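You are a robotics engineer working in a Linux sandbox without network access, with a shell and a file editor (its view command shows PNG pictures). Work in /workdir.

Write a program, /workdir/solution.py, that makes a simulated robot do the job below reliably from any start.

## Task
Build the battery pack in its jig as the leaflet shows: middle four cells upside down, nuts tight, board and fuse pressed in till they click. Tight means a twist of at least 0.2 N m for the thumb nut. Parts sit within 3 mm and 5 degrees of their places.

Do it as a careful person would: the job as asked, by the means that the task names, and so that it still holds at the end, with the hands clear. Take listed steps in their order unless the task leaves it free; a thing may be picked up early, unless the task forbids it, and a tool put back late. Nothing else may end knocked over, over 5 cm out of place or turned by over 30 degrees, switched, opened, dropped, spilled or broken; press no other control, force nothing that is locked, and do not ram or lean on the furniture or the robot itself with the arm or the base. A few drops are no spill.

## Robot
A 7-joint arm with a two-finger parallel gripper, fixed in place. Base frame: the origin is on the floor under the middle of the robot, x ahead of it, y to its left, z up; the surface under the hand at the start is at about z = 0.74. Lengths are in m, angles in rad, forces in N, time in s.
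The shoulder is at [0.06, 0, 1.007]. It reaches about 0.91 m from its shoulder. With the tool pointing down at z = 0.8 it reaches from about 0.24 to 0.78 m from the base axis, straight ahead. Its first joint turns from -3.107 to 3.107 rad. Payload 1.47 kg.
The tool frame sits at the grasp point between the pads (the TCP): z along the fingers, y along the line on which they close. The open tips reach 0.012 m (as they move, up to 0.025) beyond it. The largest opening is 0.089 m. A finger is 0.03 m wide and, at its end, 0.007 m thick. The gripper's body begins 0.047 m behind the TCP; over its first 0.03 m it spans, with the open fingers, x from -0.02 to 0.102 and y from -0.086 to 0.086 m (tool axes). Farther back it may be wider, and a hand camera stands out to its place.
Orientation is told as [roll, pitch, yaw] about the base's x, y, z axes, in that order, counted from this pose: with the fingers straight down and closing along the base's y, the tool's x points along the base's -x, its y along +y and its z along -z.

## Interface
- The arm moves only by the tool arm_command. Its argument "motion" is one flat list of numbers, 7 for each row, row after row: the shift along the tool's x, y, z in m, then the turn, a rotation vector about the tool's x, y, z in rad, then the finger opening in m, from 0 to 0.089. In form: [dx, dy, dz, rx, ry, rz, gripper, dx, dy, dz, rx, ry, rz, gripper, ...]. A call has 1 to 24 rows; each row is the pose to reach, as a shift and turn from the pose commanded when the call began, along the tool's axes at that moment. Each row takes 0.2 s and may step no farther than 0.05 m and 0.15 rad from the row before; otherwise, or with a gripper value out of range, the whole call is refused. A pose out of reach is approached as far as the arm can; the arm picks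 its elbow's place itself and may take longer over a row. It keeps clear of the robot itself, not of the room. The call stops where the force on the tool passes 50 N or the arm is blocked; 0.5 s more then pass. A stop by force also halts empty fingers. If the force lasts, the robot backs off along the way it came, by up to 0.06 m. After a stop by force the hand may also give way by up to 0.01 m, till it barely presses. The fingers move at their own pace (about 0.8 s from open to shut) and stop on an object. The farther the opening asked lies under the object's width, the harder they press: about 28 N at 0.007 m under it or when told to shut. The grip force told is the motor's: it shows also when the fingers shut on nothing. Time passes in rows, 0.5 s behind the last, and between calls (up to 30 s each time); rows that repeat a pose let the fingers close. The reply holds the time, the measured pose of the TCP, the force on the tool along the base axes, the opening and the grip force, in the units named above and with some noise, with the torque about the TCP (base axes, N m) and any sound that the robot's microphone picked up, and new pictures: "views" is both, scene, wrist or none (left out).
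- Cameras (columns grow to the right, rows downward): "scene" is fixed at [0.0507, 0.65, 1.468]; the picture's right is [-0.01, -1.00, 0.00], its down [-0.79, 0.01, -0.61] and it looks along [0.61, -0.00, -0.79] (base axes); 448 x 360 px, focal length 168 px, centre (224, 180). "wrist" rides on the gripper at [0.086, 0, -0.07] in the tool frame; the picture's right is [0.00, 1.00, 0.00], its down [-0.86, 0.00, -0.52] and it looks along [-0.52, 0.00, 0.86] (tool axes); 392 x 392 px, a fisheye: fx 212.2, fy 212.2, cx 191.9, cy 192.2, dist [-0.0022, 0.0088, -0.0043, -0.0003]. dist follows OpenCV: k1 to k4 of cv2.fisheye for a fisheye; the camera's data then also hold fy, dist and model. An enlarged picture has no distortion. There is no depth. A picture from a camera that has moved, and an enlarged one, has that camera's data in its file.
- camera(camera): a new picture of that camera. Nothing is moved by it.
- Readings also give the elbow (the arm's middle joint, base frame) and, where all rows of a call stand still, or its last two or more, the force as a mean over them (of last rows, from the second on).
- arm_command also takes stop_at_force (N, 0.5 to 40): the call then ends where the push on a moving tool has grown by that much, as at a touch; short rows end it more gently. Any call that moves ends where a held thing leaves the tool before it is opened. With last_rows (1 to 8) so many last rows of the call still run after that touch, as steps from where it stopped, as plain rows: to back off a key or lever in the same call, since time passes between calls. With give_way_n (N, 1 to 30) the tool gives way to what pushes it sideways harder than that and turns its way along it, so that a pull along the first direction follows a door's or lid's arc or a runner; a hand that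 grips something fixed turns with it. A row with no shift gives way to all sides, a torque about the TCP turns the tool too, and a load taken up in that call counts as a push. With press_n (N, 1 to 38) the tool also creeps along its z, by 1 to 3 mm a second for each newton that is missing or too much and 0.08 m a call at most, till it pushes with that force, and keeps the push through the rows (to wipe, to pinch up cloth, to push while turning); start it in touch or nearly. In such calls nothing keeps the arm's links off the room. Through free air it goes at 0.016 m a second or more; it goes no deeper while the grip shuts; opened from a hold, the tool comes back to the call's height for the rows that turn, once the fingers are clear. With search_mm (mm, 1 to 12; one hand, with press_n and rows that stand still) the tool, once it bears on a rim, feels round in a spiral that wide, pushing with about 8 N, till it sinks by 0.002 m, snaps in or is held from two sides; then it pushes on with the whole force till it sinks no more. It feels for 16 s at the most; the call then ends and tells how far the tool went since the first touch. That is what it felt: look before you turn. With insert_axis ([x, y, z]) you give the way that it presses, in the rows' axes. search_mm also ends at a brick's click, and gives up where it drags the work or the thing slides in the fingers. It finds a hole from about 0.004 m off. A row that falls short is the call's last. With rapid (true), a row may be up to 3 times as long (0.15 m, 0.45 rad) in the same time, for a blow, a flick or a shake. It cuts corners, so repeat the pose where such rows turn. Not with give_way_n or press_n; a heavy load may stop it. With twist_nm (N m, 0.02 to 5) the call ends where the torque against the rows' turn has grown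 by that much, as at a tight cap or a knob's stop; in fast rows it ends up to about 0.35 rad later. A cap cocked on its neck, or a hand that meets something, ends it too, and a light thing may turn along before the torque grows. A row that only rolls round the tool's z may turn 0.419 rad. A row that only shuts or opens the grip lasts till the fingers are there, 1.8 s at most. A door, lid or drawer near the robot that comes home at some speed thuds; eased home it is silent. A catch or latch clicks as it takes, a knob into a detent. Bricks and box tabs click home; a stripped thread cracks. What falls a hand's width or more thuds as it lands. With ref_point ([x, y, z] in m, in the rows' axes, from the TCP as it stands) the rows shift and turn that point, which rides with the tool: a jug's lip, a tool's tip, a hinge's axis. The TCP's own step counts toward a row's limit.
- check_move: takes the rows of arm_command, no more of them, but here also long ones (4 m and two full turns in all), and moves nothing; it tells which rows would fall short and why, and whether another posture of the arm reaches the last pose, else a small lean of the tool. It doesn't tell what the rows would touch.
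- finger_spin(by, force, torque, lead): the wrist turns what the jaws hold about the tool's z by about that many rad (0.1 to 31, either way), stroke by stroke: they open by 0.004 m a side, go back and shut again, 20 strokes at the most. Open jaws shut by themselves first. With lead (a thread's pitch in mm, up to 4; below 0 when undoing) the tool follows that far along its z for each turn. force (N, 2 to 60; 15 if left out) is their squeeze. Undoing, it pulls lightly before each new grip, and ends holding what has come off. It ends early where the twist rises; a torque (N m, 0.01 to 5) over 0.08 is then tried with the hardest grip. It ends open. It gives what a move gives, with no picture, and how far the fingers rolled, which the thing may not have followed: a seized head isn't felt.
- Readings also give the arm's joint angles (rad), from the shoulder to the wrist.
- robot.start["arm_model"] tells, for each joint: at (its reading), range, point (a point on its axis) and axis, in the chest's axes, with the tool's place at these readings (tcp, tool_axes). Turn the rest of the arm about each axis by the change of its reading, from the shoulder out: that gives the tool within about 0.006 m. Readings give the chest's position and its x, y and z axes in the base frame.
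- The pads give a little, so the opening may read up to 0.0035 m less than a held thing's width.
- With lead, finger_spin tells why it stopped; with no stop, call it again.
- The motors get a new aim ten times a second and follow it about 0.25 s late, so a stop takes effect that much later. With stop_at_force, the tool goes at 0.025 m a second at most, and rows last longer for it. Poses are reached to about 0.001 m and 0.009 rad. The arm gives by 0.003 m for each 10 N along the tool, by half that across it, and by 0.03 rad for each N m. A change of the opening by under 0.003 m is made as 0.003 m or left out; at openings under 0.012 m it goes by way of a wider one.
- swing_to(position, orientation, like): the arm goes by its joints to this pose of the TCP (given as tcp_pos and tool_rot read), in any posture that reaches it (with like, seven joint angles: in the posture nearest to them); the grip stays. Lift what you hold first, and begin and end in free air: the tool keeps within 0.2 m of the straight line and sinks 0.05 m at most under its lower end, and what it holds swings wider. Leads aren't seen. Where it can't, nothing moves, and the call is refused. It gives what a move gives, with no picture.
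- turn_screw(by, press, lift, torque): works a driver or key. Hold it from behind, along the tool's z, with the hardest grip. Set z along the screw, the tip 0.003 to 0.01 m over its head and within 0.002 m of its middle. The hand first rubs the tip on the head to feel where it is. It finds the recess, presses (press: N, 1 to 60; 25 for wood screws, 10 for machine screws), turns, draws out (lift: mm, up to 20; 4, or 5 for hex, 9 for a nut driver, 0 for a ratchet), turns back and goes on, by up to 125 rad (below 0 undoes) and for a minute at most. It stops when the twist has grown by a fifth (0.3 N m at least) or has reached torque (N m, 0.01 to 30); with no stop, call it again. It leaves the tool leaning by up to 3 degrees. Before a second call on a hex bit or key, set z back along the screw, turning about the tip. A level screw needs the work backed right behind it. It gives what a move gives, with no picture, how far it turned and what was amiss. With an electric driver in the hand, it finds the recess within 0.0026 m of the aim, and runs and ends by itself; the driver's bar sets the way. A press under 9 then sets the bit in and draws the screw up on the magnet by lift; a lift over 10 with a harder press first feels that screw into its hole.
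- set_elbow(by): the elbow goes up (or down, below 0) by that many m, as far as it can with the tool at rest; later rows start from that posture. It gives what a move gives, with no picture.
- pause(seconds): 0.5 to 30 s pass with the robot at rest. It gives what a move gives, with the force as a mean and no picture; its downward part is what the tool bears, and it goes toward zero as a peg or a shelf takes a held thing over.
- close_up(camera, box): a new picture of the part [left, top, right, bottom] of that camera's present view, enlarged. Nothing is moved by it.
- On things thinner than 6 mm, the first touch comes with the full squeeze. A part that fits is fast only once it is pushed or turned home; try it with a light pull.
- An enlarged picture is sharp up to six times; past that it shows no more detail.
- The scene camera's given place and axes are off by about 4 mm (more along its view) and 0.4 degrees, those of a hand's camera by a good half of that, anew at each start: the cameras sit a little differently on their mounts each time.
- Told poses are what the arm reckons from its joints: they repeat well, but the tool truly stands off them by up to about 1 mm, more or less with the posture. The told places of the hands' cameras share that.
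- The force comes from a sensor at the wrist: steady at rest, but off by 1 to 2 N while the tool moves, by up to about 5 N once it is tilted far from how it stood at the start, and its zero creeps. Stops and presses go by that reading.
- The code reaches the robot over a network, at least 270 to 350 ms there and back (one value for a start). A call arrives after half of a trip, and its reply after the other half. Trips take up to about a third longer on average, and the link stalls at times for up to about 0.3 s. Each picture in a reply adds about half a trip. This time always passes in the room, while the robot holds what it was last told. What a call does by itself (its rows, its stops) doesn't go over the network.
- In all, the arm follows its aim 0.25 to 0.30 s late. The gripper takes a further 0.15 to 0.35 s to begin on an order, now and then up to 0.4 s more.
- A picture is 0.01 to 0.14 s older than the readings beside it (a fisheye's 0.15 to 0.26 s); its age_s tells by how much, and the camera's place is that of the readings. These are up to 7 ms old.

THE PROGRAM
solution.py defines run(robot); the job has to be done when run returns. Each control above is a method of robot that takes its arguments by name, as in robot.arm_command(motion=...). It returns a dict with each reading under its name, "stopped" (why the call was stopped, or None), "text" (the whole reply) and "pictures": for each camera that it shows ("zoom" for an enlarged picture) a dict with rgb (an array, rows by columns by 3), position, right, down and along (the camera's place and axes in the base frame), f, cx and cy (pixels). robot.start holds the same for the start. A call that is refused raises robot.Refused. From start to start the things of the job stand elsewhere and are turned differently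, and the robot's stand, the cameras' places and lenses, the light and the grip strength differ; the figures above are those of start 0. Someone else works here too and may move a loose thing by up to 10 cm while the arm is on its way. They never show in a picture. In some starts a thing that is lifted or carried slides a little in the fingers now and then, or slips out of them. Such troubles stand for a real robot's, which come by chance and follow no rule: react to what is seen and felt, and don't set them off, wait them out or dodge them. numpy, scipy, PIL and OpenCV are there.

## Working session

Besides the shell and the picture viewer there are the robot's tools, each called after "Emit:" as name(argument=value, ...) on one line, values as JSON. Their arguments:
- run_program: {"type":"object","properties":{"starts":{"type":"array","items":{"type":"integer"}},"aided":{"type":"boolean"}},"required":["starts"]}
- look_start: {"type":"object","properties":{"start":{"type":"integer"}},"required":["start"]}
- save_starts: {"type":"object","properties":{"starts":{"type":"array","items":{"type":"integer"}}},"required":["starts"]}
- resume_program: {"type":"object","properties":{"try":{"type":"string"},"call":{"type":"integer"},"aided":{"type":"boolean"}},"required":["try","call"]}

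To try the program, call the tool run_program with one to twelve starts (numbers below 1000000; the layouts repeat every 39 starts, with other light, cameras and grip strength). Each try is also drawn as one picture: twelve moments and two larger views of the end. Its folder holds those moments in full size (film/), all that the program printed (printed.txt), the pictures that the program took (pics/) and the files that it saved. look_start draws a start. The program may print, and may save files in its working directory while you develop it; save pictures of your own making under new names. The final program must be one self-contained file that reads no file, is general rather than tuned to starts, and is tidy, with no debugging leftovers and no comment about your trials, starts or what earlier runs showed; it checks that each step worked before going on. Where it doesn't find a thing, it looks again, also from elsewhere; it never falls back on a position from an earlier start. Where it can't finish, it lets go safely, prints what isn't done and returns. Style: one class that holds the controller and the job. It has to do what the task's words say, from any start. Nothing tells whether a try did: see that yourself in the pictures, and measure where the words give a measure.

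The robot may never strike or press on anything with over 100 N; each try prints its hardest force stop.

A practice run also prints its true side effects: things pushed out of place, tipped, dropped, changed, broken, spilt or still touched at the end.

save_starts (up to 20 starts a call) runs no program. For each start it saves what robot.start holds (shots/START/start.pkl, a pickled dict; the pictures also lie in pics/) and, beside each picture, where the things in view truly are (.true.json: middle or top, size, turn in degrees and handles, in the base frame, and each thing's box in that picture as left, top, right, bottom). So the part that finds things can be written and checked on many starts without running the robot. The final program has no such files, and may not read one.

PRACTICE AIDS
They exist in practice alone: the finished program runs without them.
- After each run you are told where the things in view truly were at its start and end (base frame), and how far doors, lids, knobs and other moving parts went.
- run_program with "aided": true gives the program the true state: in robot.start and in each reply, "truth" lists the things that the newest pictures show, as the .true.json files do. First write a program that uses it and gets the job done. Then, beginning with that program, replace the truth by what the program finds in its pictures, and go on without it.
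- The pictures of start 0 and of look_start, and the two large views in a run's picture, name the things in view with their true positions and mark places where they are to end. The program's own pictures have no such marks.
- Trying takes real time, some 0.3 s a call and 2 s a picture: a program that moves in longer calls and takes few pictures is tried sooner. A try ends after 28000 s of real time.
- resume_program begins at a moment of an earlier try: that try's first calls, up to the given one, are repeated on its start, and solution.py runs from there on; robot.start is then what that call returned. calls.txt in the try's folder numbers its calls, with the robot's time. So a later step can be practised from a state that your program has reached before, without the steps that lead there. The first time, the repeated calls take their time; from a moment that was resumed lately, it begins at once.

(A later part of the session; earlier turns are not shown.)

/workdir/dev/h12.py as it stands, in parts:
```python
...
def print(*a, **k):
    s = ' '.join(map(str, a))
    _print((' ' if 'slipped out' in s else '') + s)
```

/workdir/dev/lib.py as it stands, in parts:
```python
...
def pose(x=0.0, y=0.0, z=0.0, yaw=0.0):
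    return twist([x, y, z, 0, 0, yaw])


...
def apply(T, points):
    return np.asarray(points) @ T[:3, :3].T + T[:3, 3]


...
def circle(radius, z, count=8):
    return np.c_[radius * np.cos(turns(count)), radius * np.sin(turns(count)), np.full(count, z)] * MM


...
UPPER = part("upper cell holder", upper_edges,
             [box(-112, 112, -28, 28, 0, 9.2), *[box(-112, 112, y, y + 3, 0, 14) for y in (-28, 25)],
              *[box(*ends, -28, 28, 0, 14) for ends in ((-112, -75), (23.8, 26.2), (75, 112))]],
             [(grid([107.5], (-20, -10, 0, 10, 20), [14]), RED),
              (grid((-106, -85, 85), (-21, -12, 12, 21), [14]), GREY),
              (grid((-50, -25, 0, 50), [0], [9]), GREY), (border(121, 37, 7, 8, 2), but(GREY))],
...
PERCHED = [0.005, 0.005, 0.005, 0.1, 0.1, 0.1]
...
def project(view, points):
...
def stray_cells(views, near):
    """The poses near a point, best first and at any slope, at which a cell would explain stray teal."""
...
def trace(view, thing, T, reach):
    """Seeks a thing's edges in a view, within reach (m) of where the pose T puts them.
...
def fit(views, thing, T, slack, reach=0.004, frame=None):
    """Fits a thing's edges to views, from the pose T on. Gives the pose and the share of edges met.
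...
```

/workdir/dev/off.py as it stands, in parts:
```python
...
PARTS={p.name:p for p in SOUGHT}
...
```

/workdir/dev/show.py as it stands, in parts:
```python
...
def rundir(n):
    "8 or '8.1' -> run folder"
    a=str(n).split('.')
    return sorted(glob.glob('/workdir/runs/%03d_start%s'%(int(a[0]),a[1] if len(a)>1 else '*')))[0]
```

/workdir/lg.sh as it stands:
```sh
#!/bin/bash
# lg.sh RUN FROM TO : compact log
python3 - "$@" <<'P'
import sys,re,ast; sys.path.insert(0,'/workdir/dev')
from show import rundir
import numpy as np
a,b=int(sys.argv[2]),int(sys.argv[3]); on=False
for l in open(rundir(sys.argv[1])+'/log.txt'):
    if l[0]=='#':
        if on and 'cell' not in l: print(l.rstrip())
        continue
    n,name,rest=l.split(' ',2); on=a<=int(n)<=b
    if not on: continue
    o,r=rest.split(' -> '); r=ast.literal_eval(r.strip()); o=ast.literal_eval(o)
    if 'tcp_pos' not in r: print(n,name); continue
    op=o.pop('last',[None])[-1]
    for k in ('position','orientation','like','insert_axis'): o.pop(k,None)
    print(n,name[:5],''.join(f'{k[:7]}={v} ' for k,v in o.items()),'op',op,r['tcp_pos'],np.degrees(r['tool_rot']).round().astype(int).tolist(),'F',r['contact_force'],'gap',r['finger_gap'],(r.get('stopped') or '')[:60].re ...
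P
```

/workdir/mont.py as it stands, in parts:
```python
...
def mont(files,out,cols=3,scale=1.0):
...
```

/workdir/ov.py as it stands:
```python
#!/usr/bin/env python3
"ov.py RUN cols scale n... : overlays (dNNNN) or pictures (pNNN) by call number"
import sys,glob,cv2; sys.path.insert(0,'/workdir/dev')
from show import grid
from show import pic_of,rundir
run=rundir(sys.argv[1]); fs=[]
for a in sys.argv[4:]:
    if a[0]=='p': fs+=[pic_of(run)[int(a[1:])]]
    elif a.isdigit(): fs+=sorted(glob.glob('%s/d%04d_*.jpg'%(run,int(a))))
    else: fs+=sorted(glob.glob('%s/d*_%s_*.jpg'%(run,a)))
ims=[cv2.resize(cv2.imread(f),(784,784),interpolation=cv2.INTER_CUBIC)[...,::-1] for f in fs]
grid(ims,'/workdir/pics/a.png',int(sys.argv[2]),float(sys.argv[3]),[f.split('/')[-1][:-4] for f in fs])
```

Emit:
run_program(starts=[0,3,7,11,14,18,24,27], aided=true)

```text
start 0: the program ran to its end; ended at 3263 s after 1554 calls; force stops 0; side effects: cp cell7 on the floor; picture: runs/053_start0/film.png
truly, at the start (base frame, m): round cell middle [0.093, 0.596, 0.779], turned -106.0 degrees; round cell middle [0.127, 0.572, 0.779], turned -59.0 degrees; round cell middle [0.162, 0.547, 0.779], turned -12.0 degrees; round cell middle [0.196, 0.522, 0.779], turned -105.0 degrees; round cell middle [0.118, 0.63, 0.779], turned -58.0 degrees; round cell middle [0.152, 0.606, 0.779], turned -11.0 degrees; round cell middle [0.186, 0.581, 0.779], turned -104.0 degrees; round cell middle [0.22, 0.556, 0.779], turned -57.0 degrees; round cell middle [0.143, 0.664, 0.779], turned -10.0 degrees; round cell middle [0.177, 0.64, 0.779], turned -103.0 degrees; round cell middle [0.211, 0.615, 0.779], turned -56.0 degrees; round cell middle [0.245, 0.59, 0.779], turned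 -9.0 degrees; upper cell holder middle [0.539, 0.018, 0.747], turned 132.0 degrees; long copper strip middle [0.378, 0.516, 0.75], turned 134.0 degrees; short copper strip middle [0.393, 0.2, 0.75], turned -179.0 degrees; clamp lid middle [0.566, 0.155, 0.76], turned -38.0 degrees
truly, at the end (base frame, m): round cell middle [0.449, 0.347, 0.789], turned 18.0 degrees; round cell middle [0.396, 0.365, 0.789], turned -23.0 degrees; round cell middle [0.361, 0.4, 0.789], turned -23.0 degrees; round cell middle [0.36, 0.435, 0.789], turned 49.0 degrees; round cell middle [0.431, 0.365, 0.789], turned 132.0 degrees; round cell middle [0.378, 0.382, 0.789], turned -79.0 degrees; round cell middle [0.343, 0.418, 0.789], turned 124.0 degrees; round cell middle [0.414, 0.347, 0.789], turned 78.0 degrees; round cell middle [0.414, 0.382, 0.789], turned 74.0 degrees; round cell middle [0.396, 0.4, 0.789], turned -49.0 degrees; round cell middle [0.378, 0.418, 0.789], turned -12.0 degrees; upper cell holder middle [0.539, 0.018, 0.747], turned 132.0 degrees; long copper strip middle [0.601, 0.28, 0.75], turned 120.0 degrees; short copper strip middle [0.393, 0.2, 0.75], turned -179.0 degrees; clamp lid middle [0.566, 0.155, 0.76], turned -38.0 degrees; thumb nut middle [0.218, 0.443, 0.747], turned 161.0 degrees
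[551] cell 7: the lying cell isn't where it was
[909] cell 10: the lying cell isn't where it was
[969] cell 11: the lying cell isn't where it was
[1006] cell 11: no cell is to be seen
[1098] cell 12: no cell is to be seen
[1170] cell 12: no cell is to be seen
[1236] cell 12: no cell is to be seen
[1302] cell 12: no cell is to be seen
[1368] cell 12: no cell is to be seen
[1440] cell 12: no cell is to be seen
[1512] cell 12: no cell is to be seen
[1550] == end call 1550 t 3262.7 cpu 517

start 3: the program ran to its end; ended at 684 s after 321 calls; force stops 0; side effects: none; picture: runs/053_start3/film.png
truly, at the start (base frame, m): round cell middle [0.16, 0.615, 0.779], turned -133.0 degrees; round cell middle [0.179, 0.577, 0.779], turned -86.0 degrees; round cell middle [0.199, 0.54, 0.779], turned -39.0 degrees; round cell middle [0.218, 0.502, 0.779], turned -132.0 degrees; round cell middle [0.198, 0.634, 0.779], turned -85.0 degrees; round cell middle [0.217, 0.596, 0.779], turned -38.0 degrees; round cell middle [0.236, 0.559, 0.779], turned -131.0 degrees; round cell middle [0.255, 0.522, 0.779], turned -84.0 degrees; round cell middle [0.235, 0.653, 0.779], turned -37.0 degrees; round cell middle [0.254, 0.616, 0.779], turned -130.0 degrees; round cell middle [0.273, 0.578, 0.779], turned -83.0 degrees; round cell middle [0.362, 0.525, 0.775], turned 51.0 degrees; upper cell holder middle [0.577, 0.045, 0.747], turned -58.0 degrees; long copper strip middle [0.317, 0.363, 0.75], turned -52.0 degrees; short copper strip middle [0.638, 0.287, 0.75], turned -106.0 degrees; clamp lid middle [0.618, 0.171, 0.76], turned -53.0 degrees
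truly, at the end (base frame, m): round cell middle [0.16, 0.615, 0.779], turned -133.0 degrees; round cell middle [0.179, 0.577, 0.779], turned -86.0 degrees; round cell middle [0.199, 0.54, 0.779], turned -39.0 degrees; round cell middle [0.218, 0.502, 0.779], turned -132.0 degrees; round cell middle [0.198, 0.634, 0.779], turned -85.0 degrees; round cell middle [0.217, 0.596, 0.779], turned -38.0 degrees; round cell middle [0.236, 0.559, 0.779], turned -131.0 degrees; round cell middle [0.235, 0.653, 0.779], turned -37.0 degrees; round cell middle [0.254, 0.616, 0.779], turned -130.0 degrees; round cell middle [0.507, 0.705, 0.75], turned -135.0 degrees; upper cell holder middle [0.577, 0.045, 0.747], turned -58.0 degrees; long copper strip middle [0.314, 0.364, 0.75], turned -53.0 degrees; short copper strip middle [0.638, 0.287, 0.75], turned -106.0 degrees; clamp lid middle [0.618, 0.171, 0.76], turned -53.0 degrees; thumb nut middle [0.179, 0.423, 0.747], turned -38.0 degrees; fused circuit board middle [0.739, 0.213, 0.749], turned 116.0 degrees
[127] cell 2: the fingers didn't get down to the cell
[148] cell 2: the fingers didn't get down to the lying cell
[170] cell 2: the fingers didn't get down to the lying cell
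[308] cell 3: there is no clear way to a pose
[310] cell 3: there is no clear way to a pose
[312] cell 3: there is no clear way to a pose
[314] cell 3: there is no clear way to a pose
[316] cell 3: there is no clear way to a pose
[318] cell 3: there is no clear way to a pose
[320] == end call 320 t 683.6 cpu 151

start 7: the program ran to its end; ended at 1359 s after 656 calls; force stops 0; side effects: none; picture: runs/053_start7/film.png
truly, at the start (base frame, m): round cell middle [0.061, 0.583, 0.779], turned -121.0 degrees; round cell middle [0.087, 0.551, 0.779], turned -74.0 degrees; round cell middle [0.114, 0.518, 0.779], turned -27.0 degrees; round cell middle [0.141, 0.486, 0.779], turned -120.0 degrees; round cell middle [0.093, 0.61, 0.779], turned -73.0 degrees; round cell middle [0.12, 0.577, 0.779], turned -26.0 degrees; round cell middle [0.146, 0.545, 0.779], turned -119.0 degrees; round cell middle [0.173, 0.513, 0.779], turned -72.0 degrees; round cell middle [0.263, 0.645, 0.775], turned 132.0 degrees; round cell middle [0.288, 0.582, 0.775], turned 99.0 degrees; round cell middle [0.179, 0.572, 0.779], turned -71.0 degrees; round cell middle [0.205, 0.539, 0.779], turned -24.0 degrees; upper cell holder middle [0.561, -0.024, 0.747], turned -55.0 degrees; long copper strip middle [0.264, 0.358, 0.75], turned -94.0 degrees; short copper strip middle [0.416, 0.468, 0.75], turned 135.0 degrees; clamp lid middle [0.519, 0.209, 0.76], turned -40.0 degrees
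truly, at the end (base frame, m): round cell middle [0.061, 0.583, 0.779], turned -121.0 degrees; round cell middle [0.087, 0.551, 0.779], turned -74.0 degrees; round cell middle [0.12, 0.551, 0.798], turned -136.0 degrees; round cell middle [0.343, 0.453, 0.789], turned -156.0 degrees; round cell middle [0.093, 0.61, 0.779], turned -73.0 degrees; round cell middle [0.12, 0.577, 0.779], turned -26.0 degrees; round cell middle [0.147, 0.545, 0.779], turned -119.0 degrees; round cell middle [0.156, 0.527, 0.797], turned 148.0 degrees; round cell middle [0.325, 0.471, 0.789], turned -176.0 degrees; round cell middle [0.224, 0.645, 0.751], turned -121.0 degrees; round cell middle [0.325, 0.436, 0.789], turned 79.0 degrees; round cell middle [0.307, 0.453, 0.789], turned -109.0 degrees; upper cell holder middle [0.561, -0.024, 0.747], turned -55.0 degrees; long copper strip middle [0.264, 0.358, 0.75], turned -94.0 degrees; short copper strip middle [0.416, 0.468, 0.75], turned 135.0 degrees; clamp lid middle [0.519, 0.209, 0.76], turned -40.0 degrees
[57] cell 1: the lying cell doesn't look like one from near by
[316] cell 4: the cell doesn't look like one from near by
[342] cell 4: the cell doesn't look like one from near by
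[409] cell 5: the cell doesn't look like one from near by
[436] cell 5: the cell doesn't look like one from near by
[461] cell 5: the cell doesn't look like one from near by
[583] cell 5: the cell doesn't look like one from near by
[608] cell 5: the cell doesn't look like one from near by
[634] cell 5: the cell doesn't look like one from near by
[654] == end call 654 t 1358.7 cpu 223

start 11: the program ran to its end; ended at 2436 s after 1417 calls; force stops 0; side effects: cp cell6 on the floor; picture: runs/053_start11/film.png
truly, at the start (base frame, m): round cell middle [0.517, 0.094, 0.779], turned -167.0 degrees; round cell middle [0.512, 0.053, 0.779], turned -120.0 degrees; round cell middle [0.507, 0.011, 0.779], turned -73.0 degrees; round cell middle [0.503, -0.031, 0.779], turned -166.0 degrees; round cell middle [0.559, 0.09, 0.779], turned -119.0 degrees; round cell middle [0.554, 0.048, 0.779], turned -72.0 degrees; round cell middle [0.549, 0.006, 0.779], turned -165.0 degrees; round cell middle [0.544, -0.036, 0.779], turned -118.0 degrees; round cell middle [0.765, 0.055, 0.775], turned -180.0 degrees; round cell middle [0.596, 0.043, 0.779], turned -164.0 degrees; round cell middle [0.591, 0.001, 0.779], turned -117.0 degrees; round cell middle [0.586, -0.04, 0.779], turned -70.0 degrees; upper cell holder middle [0.444, -0.549, 0.747], turned -77.0 degrees; long copper strip middle [0.419, -0.318, 0.75], turned 122.0 degrees; short copper strip middle [0.528, -0.324, 0.75], turned 180.0 degrees; clamp lid middle [0.549, -0.503, 0.76], turned -94.0 degrees
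truly, at the end (base frame, m): round cell middle [0.479, -0.22, 0.775], turned 159.0 degrees; round cell middle [0.613, -0.248, 0.789], turned -104.0 degrees; round cell middle [0.588, -0.197, 0.789], turned -11.0 degrees; round cell middle [0.613, -0.172, 0.789], turned 5.0 degrees; round cell middle [0.588, -0.248, 0.789], turned -81.0 degrees; round cell middle [0.289, 0.062, 0.011], turned 117.0 degrees; round cell middle [0.613, -0.197, 0.789], turned 64.0 degrees; round cell middle [0.588, -0.147, 0.789], turned -118.0 degrees; round cell middle [0.613, -0.147, 0.789], turned -65.0 degrees; round cell middle [0.613, -0.222, 0.789], turned -30.0 degrees; round cell middle [0.588, -0.172, 0.789], turned 11.0 degrees; round cell middle [0.588, -0.223, 0.789], turned -131.0 degrees; upper cell holder middle [0.444, -0.549, 0.747], turned -77.0 degrees; long copper strip middle [0.419, -0.318, 0.75], turned 122.0 degrees; short copper strip middle [0.528, -0.324, 0.75], turned 180.0 degrees; clamp lid middle [0.549, -0.503, 0.76], turned -94.0 degrees
[107] cell 2: there is no room to take the lying cell
[229] cell 4: the cell isn't where it was
[275] cell 4: the lying cell doesn't look like one from near by
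[523] cell 6: the fingers didn't get down to the lying cell
[909] cell 10: the cell isn't where it was
[931] cell 10: the arm didn't get where it should: None
[1046] cell 10: the cell doesn't go in
[1165] cell 10: the cell doesn't go in
[1285] cell 10: the cell doesn't go in
[1402] cell 10: the cell doesn't go in
[1416] == end call 1416 t 2435.6 cpu 283

start 14: the program ran to its end; ended at 3001 s after 1714 calls; force stops 0; side effects: none; picture: runs/053_start14/film.png
truly, at the start (base frame, m): round cell middle [0.065, 0.616, 0.779], turned -113.0 degrees; round cell middle [0.095, 0.588, 0.779], turned -66.0 degrees; round cell middle [0.126, 0.559, 0.779], turned -19.0 degrees; round cell middle [0.157, 0.53, 0.779], turned -112.0 degrees; round cell middle [0.093, 0.647, 0.779], turned -65.0 degrees; round cell middle [0.124, 0.618, 0.779], turned -18.0 degrees; round cell middle [0.155, 0.59, 0.779], turned -111.0 degrees; round cell middle [0.185, 0.561, 0.779], turned -64.0 degrees; round cell middle [0.233, 0.676, 0.775], turned -139.0 degrees; round cell middle [0.153, 0.649, 0.779], turned -110.0 degrees; round cell middle [0.183, 0.62, 0.779], turned -63.0 degrees; round cell middle [0.293, 0.566, 0.775], turned 49.0 degrees; upper cell holder middle [0.455, 0.05, 0.747], turned -45.0 degrees; long copper strip middle [0.261, 0.379, 0.75], turned -139.0 degrees; short copper strip middle [0.364, 0.29, 0.75], turned -62.0 degrees; clamp lid middle [0.564, 0.151, 0.76], turned -37.0 degrees
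truly, at the end (base frame, m): round cell middle [0.12, 0.42, 0.775], turned -18.0 degrees; round cell middle [0.396, 0.4, 0.789], turned 124.0 degrees; round cell middle [0.343, 0.418, 0.789], turned -32.0 degrees; round cell middle [0.36, 0.435, 0.789], turned -152.0 degrees; round cell middle [0.378, 0.383, 0.789], turned 13.0 degrees; round cell middle [0.378, 0.418, 0.789], turned 163.0 degrees; round cell middle [0.325, 0.435, 0.789], turned 84.0 degrees; round cell middle [0.343, 0.453, 0.789], turned 100.0 degrees; round cell middle [0.308, 0.453, 0.789], turned -178.0 degrees; round cell middle [0.361, 0.4, 0.789], turned 56.0 degrees; round cell middle [0.325, 0.471, 0.789], turned -130.0 degrees; upper cell holder middle [0.455, 0.05, 0.747], turned -45.0 degrees; long copper strip middle [0.261, 0.379, 0.75], turned -139.0 degrees; short copper strip middle [0.364, 0.29, 0.75], turned -63.0 degrees; clamp lid middle [0.565, 0.151, 0.76], turned -37.0 degrees; thumb nut middle [0.024, 0.495, 0.747], turned -65.0 degrees
[320] cell 4: the lying cell doesn't look like one from near by
[1133] cell 10: the cell doesn't go in
[1246] cell 10: the cell doesn't go in
[1362] cell 10: the cell doesn't go in
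[1475] cell 10: the cell doesn't go in
[1585] cell 10: the cell doesn't go in
[1695] cell 10: the cell doesn't go in
[1710] == end call 1710 t 3000.8 cpu 271

start 18: the program ran to its end; ended at 1790 s after 904 calls; force stops 0; side effects: none; picture: runs/053_start18/film.png
truly, at the start (base frame, m): round cell middle [0.073, 0.565, 0.779], turned -115.0 degrees; round cell middle [0.103, 0.535, 0.779], turned -68.0 degrees; round cell middle [0.133, 0.506, 0.779], turned -21.0 degrees; round cell middle [0.163, 0.476, 0.779], turned -114.0 degrees; round cell middle [0.103, 0.595, 0.779], turned -67.0 degrees; round cell middle [0.132, 0.565, 0.779], turned -20.0 degrees; round cell middle [0.162, 0.536, 0.779], turned -113.0 degrees; round cell middle [0.192, 0.506, 0.779], turned -66.0 degrees; round cell middle [0.259, 0.804, 0.775], turned -71.0 degrees; round cell middle [0.162, 0.595, 0.779], turned -112.0 degrees; round cell middle [0.192, 0.566, 0.779], turned -65.0 degrees; round cell middle [0.222, 0.536, 0.779], turned -18.0 degrees; upper cell holder middle [0.358, 0.159, 0.747], turned 141.0 degrees; long copper strip middle [0.21, 0.356, 0.75], turned 25.0 degrees; short copper strip middle [0.572, 0.319, 0.75], turned -57.0 degrees; clamp lid middle [0.408, 0.243, 0.76], turned -43.0 degrees
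truly, at the end (base frame, m): round cell middle [0.074, 0.565, 0.779], turned -114.0 degrees; round cell middle [0.153, 0.583, 0.797], turned 8.0 degrees; round cell middle [0.343, 0.417, 0.789], turned -102.0 degrees; round cell middle [0.344, 0.453, 0.789], turned 164.0 degrees; round cell middle [0.102, 0.595, 0.779], turned -67.0 degrees; round cell middle [0.396, 0.399, 0.789], turned -80.0 degrees; round cell middle [0.36, 0.435, 0.789], turned -123.0 degrees; round cell middle [0.308, 0.452, 0.789], turned -110.0 degrees; round cell middle [0.325, 0.435, 0.789], turned 11.0 degrees; round cell middle [0.361, 0.399, 0.789], turned 117.0 degrees; round cell middle [0.378, 0.417, 0.789], turned -5.0 degrees; round cell middle [0.325, 0.47, 0.789], turned 4.0 degrees; upper cell holder middle [0.358, 0.159, 0.747], turned 141.0 degrees; long copper strip middle [0.21, 0.355, 0.75], turned 25.0 degrees; short copper strip middle [0.572, 0.319, 0.75], turned -57.0 degrees; clamp lid middle [0.408, 0.242, 0.76], turned -41.0 degrees
[449] cell 5: the fingers didn't get down to the lying cell
[831] cell 10: the cell doesn't look like one from near by
[843] cell 10: the cell doesn't look like one from near by
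[855] cell 10: the cell doesn't look like one from near by
[867] cell 10: the cell doesn't look like one from near by
[879] cell 10: the cell doesn't look like one from near by
[891] cell 10: the cell doesn't look like one from near by
[899] == end call 899 t 1789.6 cpu 184

start 24: the program ran to its end; ended at 1173 s after 763 calls; force stops 0; side effects: none; picture: runs/053_start24/film.png
truly, at the start (base frame, m): round cell middle [0.11, 0.615, 0.779], turned -124.0 degrees; round cell middle [0.135, 0.581, 0.779], turned -77.0 degrees; round cell middle [0.16, 0.547, 0.779], turned -30.0 degrees; round cell middle [0.185, 0.514, 0.779], turned -123.0 degrees; round cell middle [0.144, 0.64, 0.779], turned -76.0 degrees; round cell middle [0.169, 0.606, 0.779], turned -29.0 degrees; round cell middle [0.194, 0.572, 0.779], turned -122.0 degrees; round cell middle [0.219, 0.539, 0.779], turned -75.0 degrees; round cell middle [0.178, 0.665, 0.779], turned -28.0 degrees; round cell middle [0.203, 0.631, 0.779], turned -121.0 degrees; round cell middle [0.228, 0.597, 0.779], turned -74.0 degrees; round cell middle [0.228, 0.421, 0.775], turned -68.0 degrees; upper cell holder middle [0.486, 0.06, 0.747], turned 129.0 degrees; long copper strip middle [0.296, 0.273, 0.75], turned -55.0 degrees; short copper strip middle [0.35, 0.163, 0.75], turned 109.0 degrees; clamp lid middle [0.557, 0.17, 0.76], turned -45.0 degrees
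truly, at the end (base frame, m): round cell middle [0.11, 0.615, 0.779], turned -124.0 degrees; round cell middle [0.135, 0.581, 0.779], turned -77.0 degrees; round cell middle [0.291, 0.296, 0.752], turned -139.0 degrees; round cell middle [0.343, 0.417, 0.789], turned -125.0 degrees; round cell middle [0.144, 0.64, 0.779], turned -76.0 degrees; round cell middle [0.169, 0.606, 0.779], turned -29.0 degrees; round cell middle [0.393, 0.392, 0.784], turned -108.0 degrees; round cell middle [0.361, 0.436, 0.789], turned -148.0 degrees; round cell middle [0.179, 0.665, 0.779], turned -25.0 degrees; round cell middle [0.02, 0.54, 0.775], turned -147.0 degrees; round cell middle [0.379, 0.418, 0.789], turned -34.0 degrees; round cell middle [0.143, 0.611, 0.797], turned -110.0 degrees; upper cell holder middle [0.486, 0.06, 0.747], turned 129.0 degrees; long copper strip middle [0.295, 0.272, 0.75], turned -55.0 degrees; short copper strip middle [0.35, 0.163, 0.75], turned 109.0 degrees; clamp lid middle [0.557, 0.17, 0.76], turned -45.0 degrees
[262] cell 4: there is no room to take the lying cell
[351] cell 4: the cell doesn't sit at its place
[443] cell 4: the cell doesn't go in
[548] cell 4: the cell doesn't go in
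[648] cell 4: the cell doesn't go in
[747] cell 4: the cell doesn't go in
[762] == end call 762 t 1172.1 cpu 83

start 27: the program ran to its end; ended at 1544 s after 790 calls; force stops 0; side effects: none; picture: runs/053_start27/film.png
truly, at the start (base frame, m): round cell middle [0.104, 0.627, 0.779], turned -119.0 degrees; round cell middle [0.132, 0.595, 0.779], turned -72.0 degrees; round cell middle [0.159, 0.563, 0.779], turned -25.0 degrees; round cell middle [0.186, 0.531, 0.779], turned -118.0 degrees; round cell middle [0.136, 0.654, 0.779], turned -71.0 degrees; round cell middle [0.164, 0.623, 0.779], turned -24.0 degrees; round cell middle [0.191, 0.591, 0.779], turned -117.0 degrees; round cell middle [0.218, 0.559, 0.779], turned -70.0 degrees; round cell middle [0.168, 0.682, 0.779], turned -23.0 degrees; round cell middle [0.196, 0.65, 0.779], turned -116.0 degrees; round cell middle [0.223, 0.618, 0.779], turned -69.0 degrees; round cell middle [0.25, 0.586, 0.779], turned -22.0 degrees; upper cell holder middle [0.482, 0.116, 0.747], turned -46.0 degrees; long copper strip middle [0.333, 0.333, 0.75], turned 157.0 degrees; short copper strip middle [0.404, 0.56, 0.75], turned 177.0 degrees; clamp lid middle [0.545, 0.208, 0.76], turned -38.0 degrees
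truly, at the end (base frame, m): round cell middle [0.104, 0.627, 0.779], turned -119.0 degrees; round cell middle [0.212, 0.635, 0.797], turned 41.0 degrees; round cell middle [0.378, 0.453, 0.789], turned -11.0 degrees; round cell middle [0.378, 0.488, 0.789], turned 131.0 degrees; round cell middle [0.136, 0.654, 0.779], turned -71.0 degrees; round cell middle [0.396, 0.435, 0.789], turned -79.0 degrees; round cell middle [0.396, 0.47, 0.789], turned -172.0 degrees; round cell middle [0.342, 0.488, 0.789], turned -105.0 degrees; round cell middle [0.168, 0.682, 0.779], turned -23.0 degrees; round cell middle [0.413, 0.453, 0.789], turned 131.0 degrees; round cell middle [0.36, 0.47, 0.789], turned 123.0 degrees; round cell middle [0.36, 0.506, 0.789], turned -21.0 degrees; upper cell holder middle [0.482, 0.116, 0.747], turned -46.0 degrees; long copper strip middle [0.33, 0.329, 0.75], turned 157.0 degrees; short copper strip middle [0.221, 0.38, 0.75], turned -180.0 degrees; clamp lid middle [0.547, 0.206, 0.76], turned -38.0 degrees
[734] cell 9: the cell doesn't look like one from near by
[744] cell 9: the cell isn't where it was
[750] cell 9: the cell doesn't look like one from near by
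[762] cell 9: the cell doesn't look like one from near by
[772] cell 9: the cell isn't where it was
[778] cell 9: the cell doesn't look like one from near by
[786] == end call 786 t 1543.3 cpu 144
```

```bash
cd /workdir; grep -v "stray\|insert\|^  \[" runs/053_start3/dbg.txt | tail -42 | cut -c1-150; ./lg.sh 53.3 300 312
```

```text
== step 0 finding the jig and the parts call 0 t 0 cpu 1
mount [ 0.89  0.57  1.48  1.1  -1.13  0.67] own [0.1  0.22 0.19 0.14 0.05 0.05]
== step 1 cell 1 call 32 t 54.0 cpu 9
 DROP 44 pocket 1 0.113
 cell 1: the cell slipped out of the fingers
   perched 54 lying cell 0.9 [0.338 0.36  0.752] [0.22 0.98 0.  ] False False
   perched 54 lying cell 0.9 [0.338 0.36  0.752] [0.22 0.98 0.  ] False False
   perched 54 lying cell 0.89 [0.338 0.36  0.752] [0.22 0.98 0.  ] False False
   perched 54 lying cell 0.89 [0.338 0.36  0.752] [0.22 0.98 0.  ] False False
   perched 54 lying cell 0.89 [0.338 0.36  0.752] [0.22 0.98 0.  ] False False
   perched 54 lying cell 0.89 [0.338 0.36  0.752] [ 0.22  0.98 -0.01] False False
   perched 54 lying cell 0.89 [0.338 0.36  0.752] [0.22 0.98 0.01] False False
   perched 54 lying cell 0.88 [0.338 0.36  0.752] [ 0.22  0.98 -0.  ] False False
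== step 2 cell 2 call 95 t 169.7 cpu 17
 DROP 108 tray 2 0.113
 cell 2: the cell slipped out of the fingers
cell 2: the fingers didn't get down to the cell
   perched 141 lying cell 0.72 [0.234 0.535 0.798] [-0.01 -0.    1.  ] True False
cell 2: the fingers didn't get down to the lying cell
   perched 163 lying cell 0.94 [0.234 0.535 0.798] [-0.  0.  1.] True False
cell 2: the fingers didn't get down to the lying cell
   perched 185 lying cell 0.87 [0.233 0.535 0.798] [ 0. -0.  1.] True False
  REFUSED 209 swing_to it found no way there; nothing moved
== step 3 cell 3 call 222 t 470.9 cpu 98
 DROP 235 tray 3 0.098
 cell 3: the cell slipped out of the fingers
cell 3: there is no clear way to a pose
cell 3: there is no clear way to a pose
cell 3: there is no clear way to a pose
cell 3: there is no clear way to a pose
cell 3: there is no clear way to a pose
cell 3: there is no clear way to a pose
== end call 320 t 683.6 cpu 151
   cells 9
300 arm_c rows=3  op 0.05 [0.4743, 0.6548, 0.8545] [0, 45, -122] F [0.6, 0.0, 1.3] gap 0.0503  
301 camera
302 pause seconds=0.5  op None [0.4745, 0.6543, 0.8535] [0, 45, -122] F [0.6, 0.1, 0.5] gap 0.0503  
303 close_up
304 arm_c rows=1  op 0.012 [0.4745, 0.6543, 0.8535] [0, 45, -122] F [0.6, 0.1, 0.4] gap 0.0126  
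305 arm_c rows=4  op 0.012 [0.5087, 0.7304, 0.7938] [0, 45, -122] F [0.8, 0.1, 1.1] gap 0.0126  
306 arm_c stop_at=3 rows=14  op 0.012 [0.509, 0.7308, 0.7703] [0, 45, -122] F [0.7, 0.0, 0.6] gap 0.0126 STOP 14: changed by as much  
307 arm_c rows=4  op 0.012 [0.4978, 0.7119, 0.7921] [0, 45, -122] F [0.5, 0.2, 0.4] gap 0.0126  
308 arm_c rows=4  op 0.05 [0.4971, 0.7131, 0.905] [0, 45, -122] F [0.6, 0.2, 0.6] gap 0.0503  
309 arm_c rows=1  op 0.089 [0.4972, 0.7127, 0.9045] [0, 45, -122] F [0.6, 0.0, 0.6] gap 0.0888  
310 camera
311 arm_c rows=1  op 0.089 [0.4972, 0.7127, 0.9045] [0, 45, -122] F [0.6, 0.1, 0.6] gap 0.0888  
312 camera
```

```bash
cd /workdir; ./lg.sh 53.3 252 299 | grep -v "camera\|close_up\|pause" | cut -c1-120; ./ov.py 53.3 2 0.5 p301 p310
```

```text
253 arm_c rows=2  op 0.089 [0.4128, 0.6944, 0.8939] [0, 60, -172] F [0.2, 0.1, -0.5] gap 0.0888  
254 swing  op None [0.449, 0.6673, 0.8943] [0, 45, -142] F [0.2, 0.3, 0.4] gap 0.0888  
255 arm_c rows=2  op 0.089 [0.4491, 0.6679, 0.8598] [0, 45, -142] F [0.5, 0.2, 0.2] gap 0.0888  
257 arm_c rows=2  op 0.089 [0.4493, 0.6671, 0.8944] [0, 45, -142] F [0.1, 0.0, 0.0] gap 0.0888  
258 swing  op None [0.2323, 0.5824, 0.9391] [0, 15, -142] F [0.4, 0.0, 0.1] gap 0.0888  
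260 swing  op None [0.1878, 0.5477, 0.9316] [0, 0, 38] F [0.2, -0.2, 0.1] gap 0.0888  
262 swing  op None [0.1808, 0.5954, 0.9313] [0, 0, -22] F [0.4, -0.2, 0.2] gap 0.0888  
264 swing  op None [0.4048, 0.4285, 0.9264] [0, 15, -22] F [0.8, -0.7, 0.2] gap 0.0888  
266 swing  op None [0.4279, 0.4195, 0.9225] [0, 0, 158] F [0.4, -0.2, 0.3] gap 0.0888  
268 swing  op None [0.391, 0.4041, 0.9237] [0, 0, 68] F [0.5, -0.4, 0.3] gap 0.0888  
# new tray 0.73 [0.253 0.568 0.74 ] 28
270 arm_c rows=3  op 0.089 [0.464, 0.3741, 0.9398] [0, 15, 68] F [0.6, -0.5, 0.3] gap 0.0888  
272 swing  op None [0.4852, 0.4263, 0.9318] [0, 0, -112] F [0.5, -0.3, 0.2] gap 0.0888  
274 swing  op None [0.5114, 0.3634, 0.9315] [0, 0, 158] F [0.4, -0.2, 0.3] gap 0.0888  
276 swing  op None [0.245, 0.549, 0.9116] [0, 15, 158] F [0.4, -0.2, 0.1] gap 0.0888  
278 swing  op None [0.219, 0.5445, 0.908] [0, 0, 8] F [0.4, -0.3, 0.3] gap 0.0888  
280 swing  op None [0.243, 0.5759, 0.9073] [0, 0, -82] F [0.2, -0.5, 0.2] gap 0.0888  
282 swing  op None [0.6166, 0.1788, 0.939] [0, 15, -82] F [0.2, -0.1, 0.4] gap 0.0888  
284 swing  op None [0.6247, 0.1231, 0.931] [0, 0, 98] F [0.3, -0.4, 0.4] gap 0.0888  
286 swing  op None [0.6662, 0.1781, 0.9312] [0, 0, -172] F [0.6, -0.5, 0.5] gap 0.0888  
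288 swing  op None [0.4489, 0.3452, 0.9521] [12, 19, -173] F [0.4, -0.4, 0.2] gap 0.0888  
289 swing  op None [0.445, 0.6997, 0.8941] [0, 45, -172] F [0.6, -0.1, 0.3] gap 0.0888  
290 arm_c rows=2  op 0.089 [0.445, 0.7002, 0.8533] [0, 45, -172] F [0.5, -0.3, 0.0] gap 0.0888  
294 arm_c rows=1  op 0.012 [0.4451, 0.7, 0.8528] [0, 45, -172] F [0.4, -0.3, 0.1] gap 0.0126  
295 arm_c rows=2  op 0.012 [0.4449, 0.6995, 0.9033] [0, 45, -172] F [0.4, -0.1, -0.2] gap 0.0126  
296 swing  op None [0.5096, 0.7316, 0.9013] [0, 55, -123] F [0.6, 0.2, 0.6] gap 0.0126  
297 arm_c rows=4  op 0.012 [0.5089, 0.7312, 0.7911] [0, 55, -123] F [0.4, 0.1, 0.3] gap 0.0126  
298 arm_c stop_at=3 rows=15  op 0.012 [0.5091, 0.7318, 0.7729] [0, 55, -123] F [1.1, 0.3, 1.5] gap 0.0126 STOP 13: chang
299 arm_c rows=4  op 0.012 [0.4955, 0.7103, 0.79] [0, 55, -123] F [0.9, 0.1, 0.5] gap 0.0126  
```

View /workdir/pics/a.png

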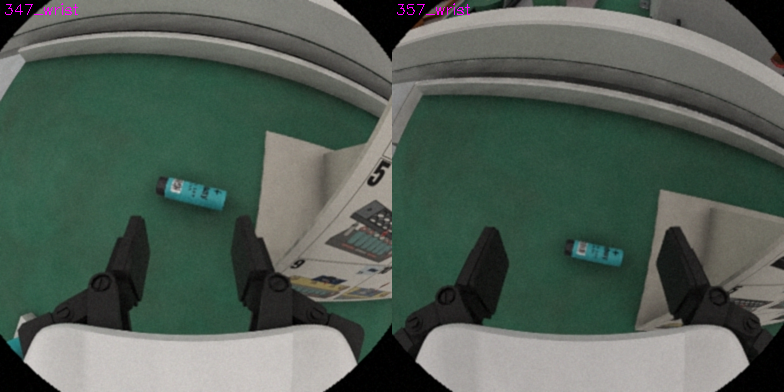

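```bash
cd /workdir; for s in 11 14 24; do echo "--- $s"; grep -v "insert\|^  \[" runs/053_start$s/dbg.txt | awk '/DROP/{p=1} {print}' | tac | awk '/DROP/{n++} {print} n==(s==24?2:1){exit}' s=$s | tac | uniq -w 22 | head -24 | cut -c1-130; done
```

```text
--- 11
 DROP 866 pocket 10 0.113
 cell 10: the cell slipped out of the fingers
   stray 0.46 [ 0.584  -0.2439  0.8   ] [0. 0. 1.]
   stray 0.42 [ 0.584  -0.2439  0.8   ] [0.   0.34 0.94]
   stray 0.4 [ 0.584  -0.2439  0.785 ] [0. 0. 1.]
   stray 0.39 [ 0.584  -0.2439  0.8   ] [0.34 0.   0.94]
   stray 0.39 [ 0.579  -0.2439  0.795 ] [-0.38  0.32  0.87]
   stray 0.39 [ 0.584  -0.2439  0.8   ] [0. 0. 1.]
   stray 0.38 [ 0.584  -0.2439  0.8   ] [0.   0.34 0.94]
   stray 0.35 [ 0.584  -0.2439  0.785 ] [0. 0. 1.]
   stray 0.34 [ 0.584  -0.2439  0.795 ] [-0.3   0.17  0.94]
   stray 0.33 [ 0.584  -0.2489  0.785 ] [0.   0.34 0.94]
   perched 882 lying cell 0.94 [ 0.582 -0.242  0.8  ] [-0.2   0.15  0.97] True True
   stray 0.42 [ 0.5802 -0.244   0.8   ] [0. 0. 1.]
   stray 0.36 [ 0.5802 -0.244   0.8   ] [0.   0.34 0.94]
   stray 0.35 [ 0.5802 -0.244   0.785 ] [0. 0. 1.]
   stray 0.34 [ 0.5852 -0.244   0.805 ] [0.3  0.17 0.94]
   stray 0.32 [ 0.5802 -0.239   0.795 ] [-0.   -0.34  0.94]
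   stray 0.28 [ 0.5852 -0.244   0.8   ] [0. 0. 1.]
   stray 0.26 [ 0.5852 -0.244   0.8   ] [0.   0.34 0.94]
   stray 0.25 [ 0.5852 -0.244   0.795 ] [-0.3   0.17  0.94]
   stray 0.24 [ 0.5852 -0.244   0.805 ] [0.3  0.17 0.94]
   stray 0.24 [ 0.5802 -0.244   0.785 ] [0. 0. 1.]
   stray 0.22 [ 0.5802 -0.239   0.795 ] [-0.   -0.34  0.94]
--- 14
 DROP 990 pocket 10 0.094
 cell 10: the cell slipped out of the fingers
   stray 0.24 [0.384  0.3802 0.785 ] [0. 0. 1.]
   stray 0.23 [0.384  0.3802 0.79  ] [0.34 0.   0.94]
   stray 0.23 [0.379  0.3852 0.775 ] [ 0.25 -0.43  0.87]
   stray 0.21 [0.384  0.3802 0.78  ] [-0.3  -0.17  0.94]
   stray 0.21 [0.374  0.3852 0.775 ] [ 0.55 -0.33  0.77]
   stray 0.24 [0.384  0.3802 0.785 ] [0. 0. 1.]
   stray 0.24 [0.379  0.3802 0.78  ] [0.34 0.   0.94]
   stray 0.24 [0.384  0.3802 0.785 ] [-0.17 -0.3   0.94]
   stray 0.23 [0.379  0.3802 0.78  ] [ 0.17 -0.3   0.94]
   stray 0.22 [0.384  0.3802 0.78  ] [-0.47 -0.17  0.87]
   stray 0.21 [0.384  0.3802 0.795 ] [0.34 0.   0.94]
   perched 1006 lying cell 0.95 [0.379 0.382 0.79 ] [-0.01 -0.    1.  ] True True
   stray 0.07 [0.3808 0.3921 0.8   ] [-0.17  0.3   0.94]
   stray 0.06 [0.3758 0.3971 0.815 ] [-0.17  0.3   0.94]
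   stray 0.11 [0.3858 0.3821 0.775 ] [0. 0. 1.]
   stray 0.11 [0.3808 0.3871 0.795 ] [-0.25  0.43  0.87]
   stray 0.1 [0.3858 0.3821 0.78  ] [-0.17  0.3   0.94]
   stray 0.09 [0.3808 0.3821 0.775 ] [0.34 0.   0.94]
cell 10: the cell doesn't go in
== end call 1710 t 3000.8 cpu 271
   cells 1
--- 24
 DROP 163 side 3 0.105
 cell 3: the cell slipped out of the fingers
   perched 173 lying cell 0.92 [0.452 0.528 0.751] [-0.64  0.77 -0.  ] False False
  REFUSED 203 swing_to it found no way there; nothing moved
== step 4 cell 4 call 217 t 398.7 cpu 38
 DROP 230 pocket 4 0.111
 cell 4: the cell slipped out of the fingers
   stray 0.59 [0.373  0.3971 0.805 ] [0.34 0.   0.94]
   stray 0.58 [0.378  0.3971 0.805 ] [0. 0. 1.]
   stray 0.54 [0.373  0.3971 0.8   ] [ 0.62 -0.17  0.77]
   stray 0.52 [0.378  0.3971 0.81  ] [-0.34  0.    0.94]
   stray 0.51 [0.373  0.3971 0.805 ] [ 0.17 -0.3   0.94]
   stray 0.5 [0.378  0.3971 0.805 ] [-0.17  0.3   0.94]
   stray 0.44 [0.373  0.3971 0.805 ] [0.34 0.   0.94]
   stray 0.42 [0.373  0.3971 0.8   ] [ 0.38 -0.32  0.87]
   stray 0.42 [0.378  0.3971 0.805 ] [0. 0. 1.]
   stray 0.39 [0.373  0.3971 0.8   ] [0.64 0.   0.77]
   stray 0.38 [0.368  0.4021 0.795 ] [0.34 0.   0.94]
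   stray 0.37 [0.368  0.4021 0.79  ] [ 0.38 -0.32  0.87]
   stray 0.54 [0.3716 0.3974 0.8   ] [0.34 0.   0.94]
   stray 0.52 [0.3716 0.3974 0.795 ] [ 0.38 -0.32  0.87]
   stray 0.5 [0.3766 0.3974 0.805 ] [0. 0. 1.]
   stray 0.48 [0.3716 0.3974 0.8   ] [0.64 0.   0.77]
   stray 0.47 [0.3766 0.3924 0.805 ] [ 0.17 -0.3   0.94]
```

```bash
cd /workdir/dev; cat >> off.py <<'EOF'

def perch(path):
    data,part,near,truth,things=pickle.loads(zlib.decompress(open(path,'rb').read()))
    un=lambda t:None if t is None else SimpleNamespace(**dict(t,part=PARTS[t['part']]))
    views=[SimpleNamespace(**dict(v,image=v['image'].astype(np.float32)/255,blockers=[(un(t),T,s) for t,T,s in v['blockers']])) for v in data]
    return views,PARTS[part],near,(truth['things'] if isinstance(truth,dict) else truth),[un(t) for t in things]
def crops(views,point,poses=(),part=None,half=45):
    ims=[]
    for v in views:
        u=project(v,np.array(point)).astype(int); im=cv2.resize((v.image*255).astype(np.uint8),None,fx=4,fy=4,interpolation=cv2.INTER_CUBIC)
        for T in poses:
            l,n,f=trace(v,SimpleNamespace(part=part),T,0.0005)
            for p in project(v,apply(T,l)): cv2.circle(im,(int(p[0]*4+2),int(p[1]*4+2)),1,(255,0,255),-1)
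        im=np.pad(im,((400,400),(400,400),(0,0)))
        ims.append(im[400+4*(u[1]-half):400+4*(u[1]+half),400+4*(u[0]-half):400+4*(u[0]+half)])
    return ims
EOF
ls ../runs/053_start24/perch*; cat > t.py <<'EOF'
from off import *
views,part,near,truth,things=perch(sorted(glob.glob(rundir('53.24')+'/perch*'))[3])
print([ (t['centre'],t['tilt']) for t in truth if 'cell' in t['name'] and t['centre'][0]>0.3])
for v in views: print([(t.part.name,t.pose[:3,3].round(3),t.in_pack) for t,_,_ in v.blockers if t and 'cell' in t.part.name and t.pose[0,3]>0.3 and not t.in_pack and t.part is not UPPER])
G=stray_cells(views,near[:3,3])
F=sorted([fit(views,SimpleNamespace(part=part),T,PERCHED,0.005) for T in G],key=lambda r:-r[1])
for T,s in F[:3]: print(s,apply(T,[0,0,.035]),T[:3,2])
mont(crops(views,[0.373,0.397,0.8],[F[0][0]],part),'/workdir/pics/a.png',3,0.8)
EOF
python3 t.py
```

```text
../runs/053_start24/perch0053.bin
../runs/053_start24/perch0107.bin
../runs/053_start24/perch0173.bin
../runs/053_start24/perch0246.bin
../runs/053_start24/perch0258.bin
[([0.344, 0.417, 0.789], 0), ([0.376, 0.396, 0.8], 30), ([0.361, 0.435, 0.789], 0), ([0.378, 0.417, 0.789], 0), ([0.486, 0.06, 0.747], 0)]
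[]
[]
[]
[]
[]
[]
   stray 0.44 [0.373 0.397 0.805] [0.34 0.   0.94]
   stray 0.42 [0.373 0.397 0.8  ] [ 0.38 -0.32  0.87]
   stray 0.42 [0.378 0.397 0.805] [0. 0. 1.]
   stray 0.39 [0.373 0.397 0.8  ] [0.64 0.   0.77]
   stray 0.38 [0.368 0.402 0.795] [0.34 0.   0.94]
   stray 0.37 [0.368 0.402 0.79 ] [ 0.38 -0.32  0.87]
0.4034229828850856 [0.377 0.397 0.801] [-0.567  0.04  -0.823]
0.3976945244956772 [0.373 0.396 0.797] [-0.414  0.212 -0.885]
0.3936781609195402 [0.373 0.396 0.797] [-0.419  0.204 -0.885]
```

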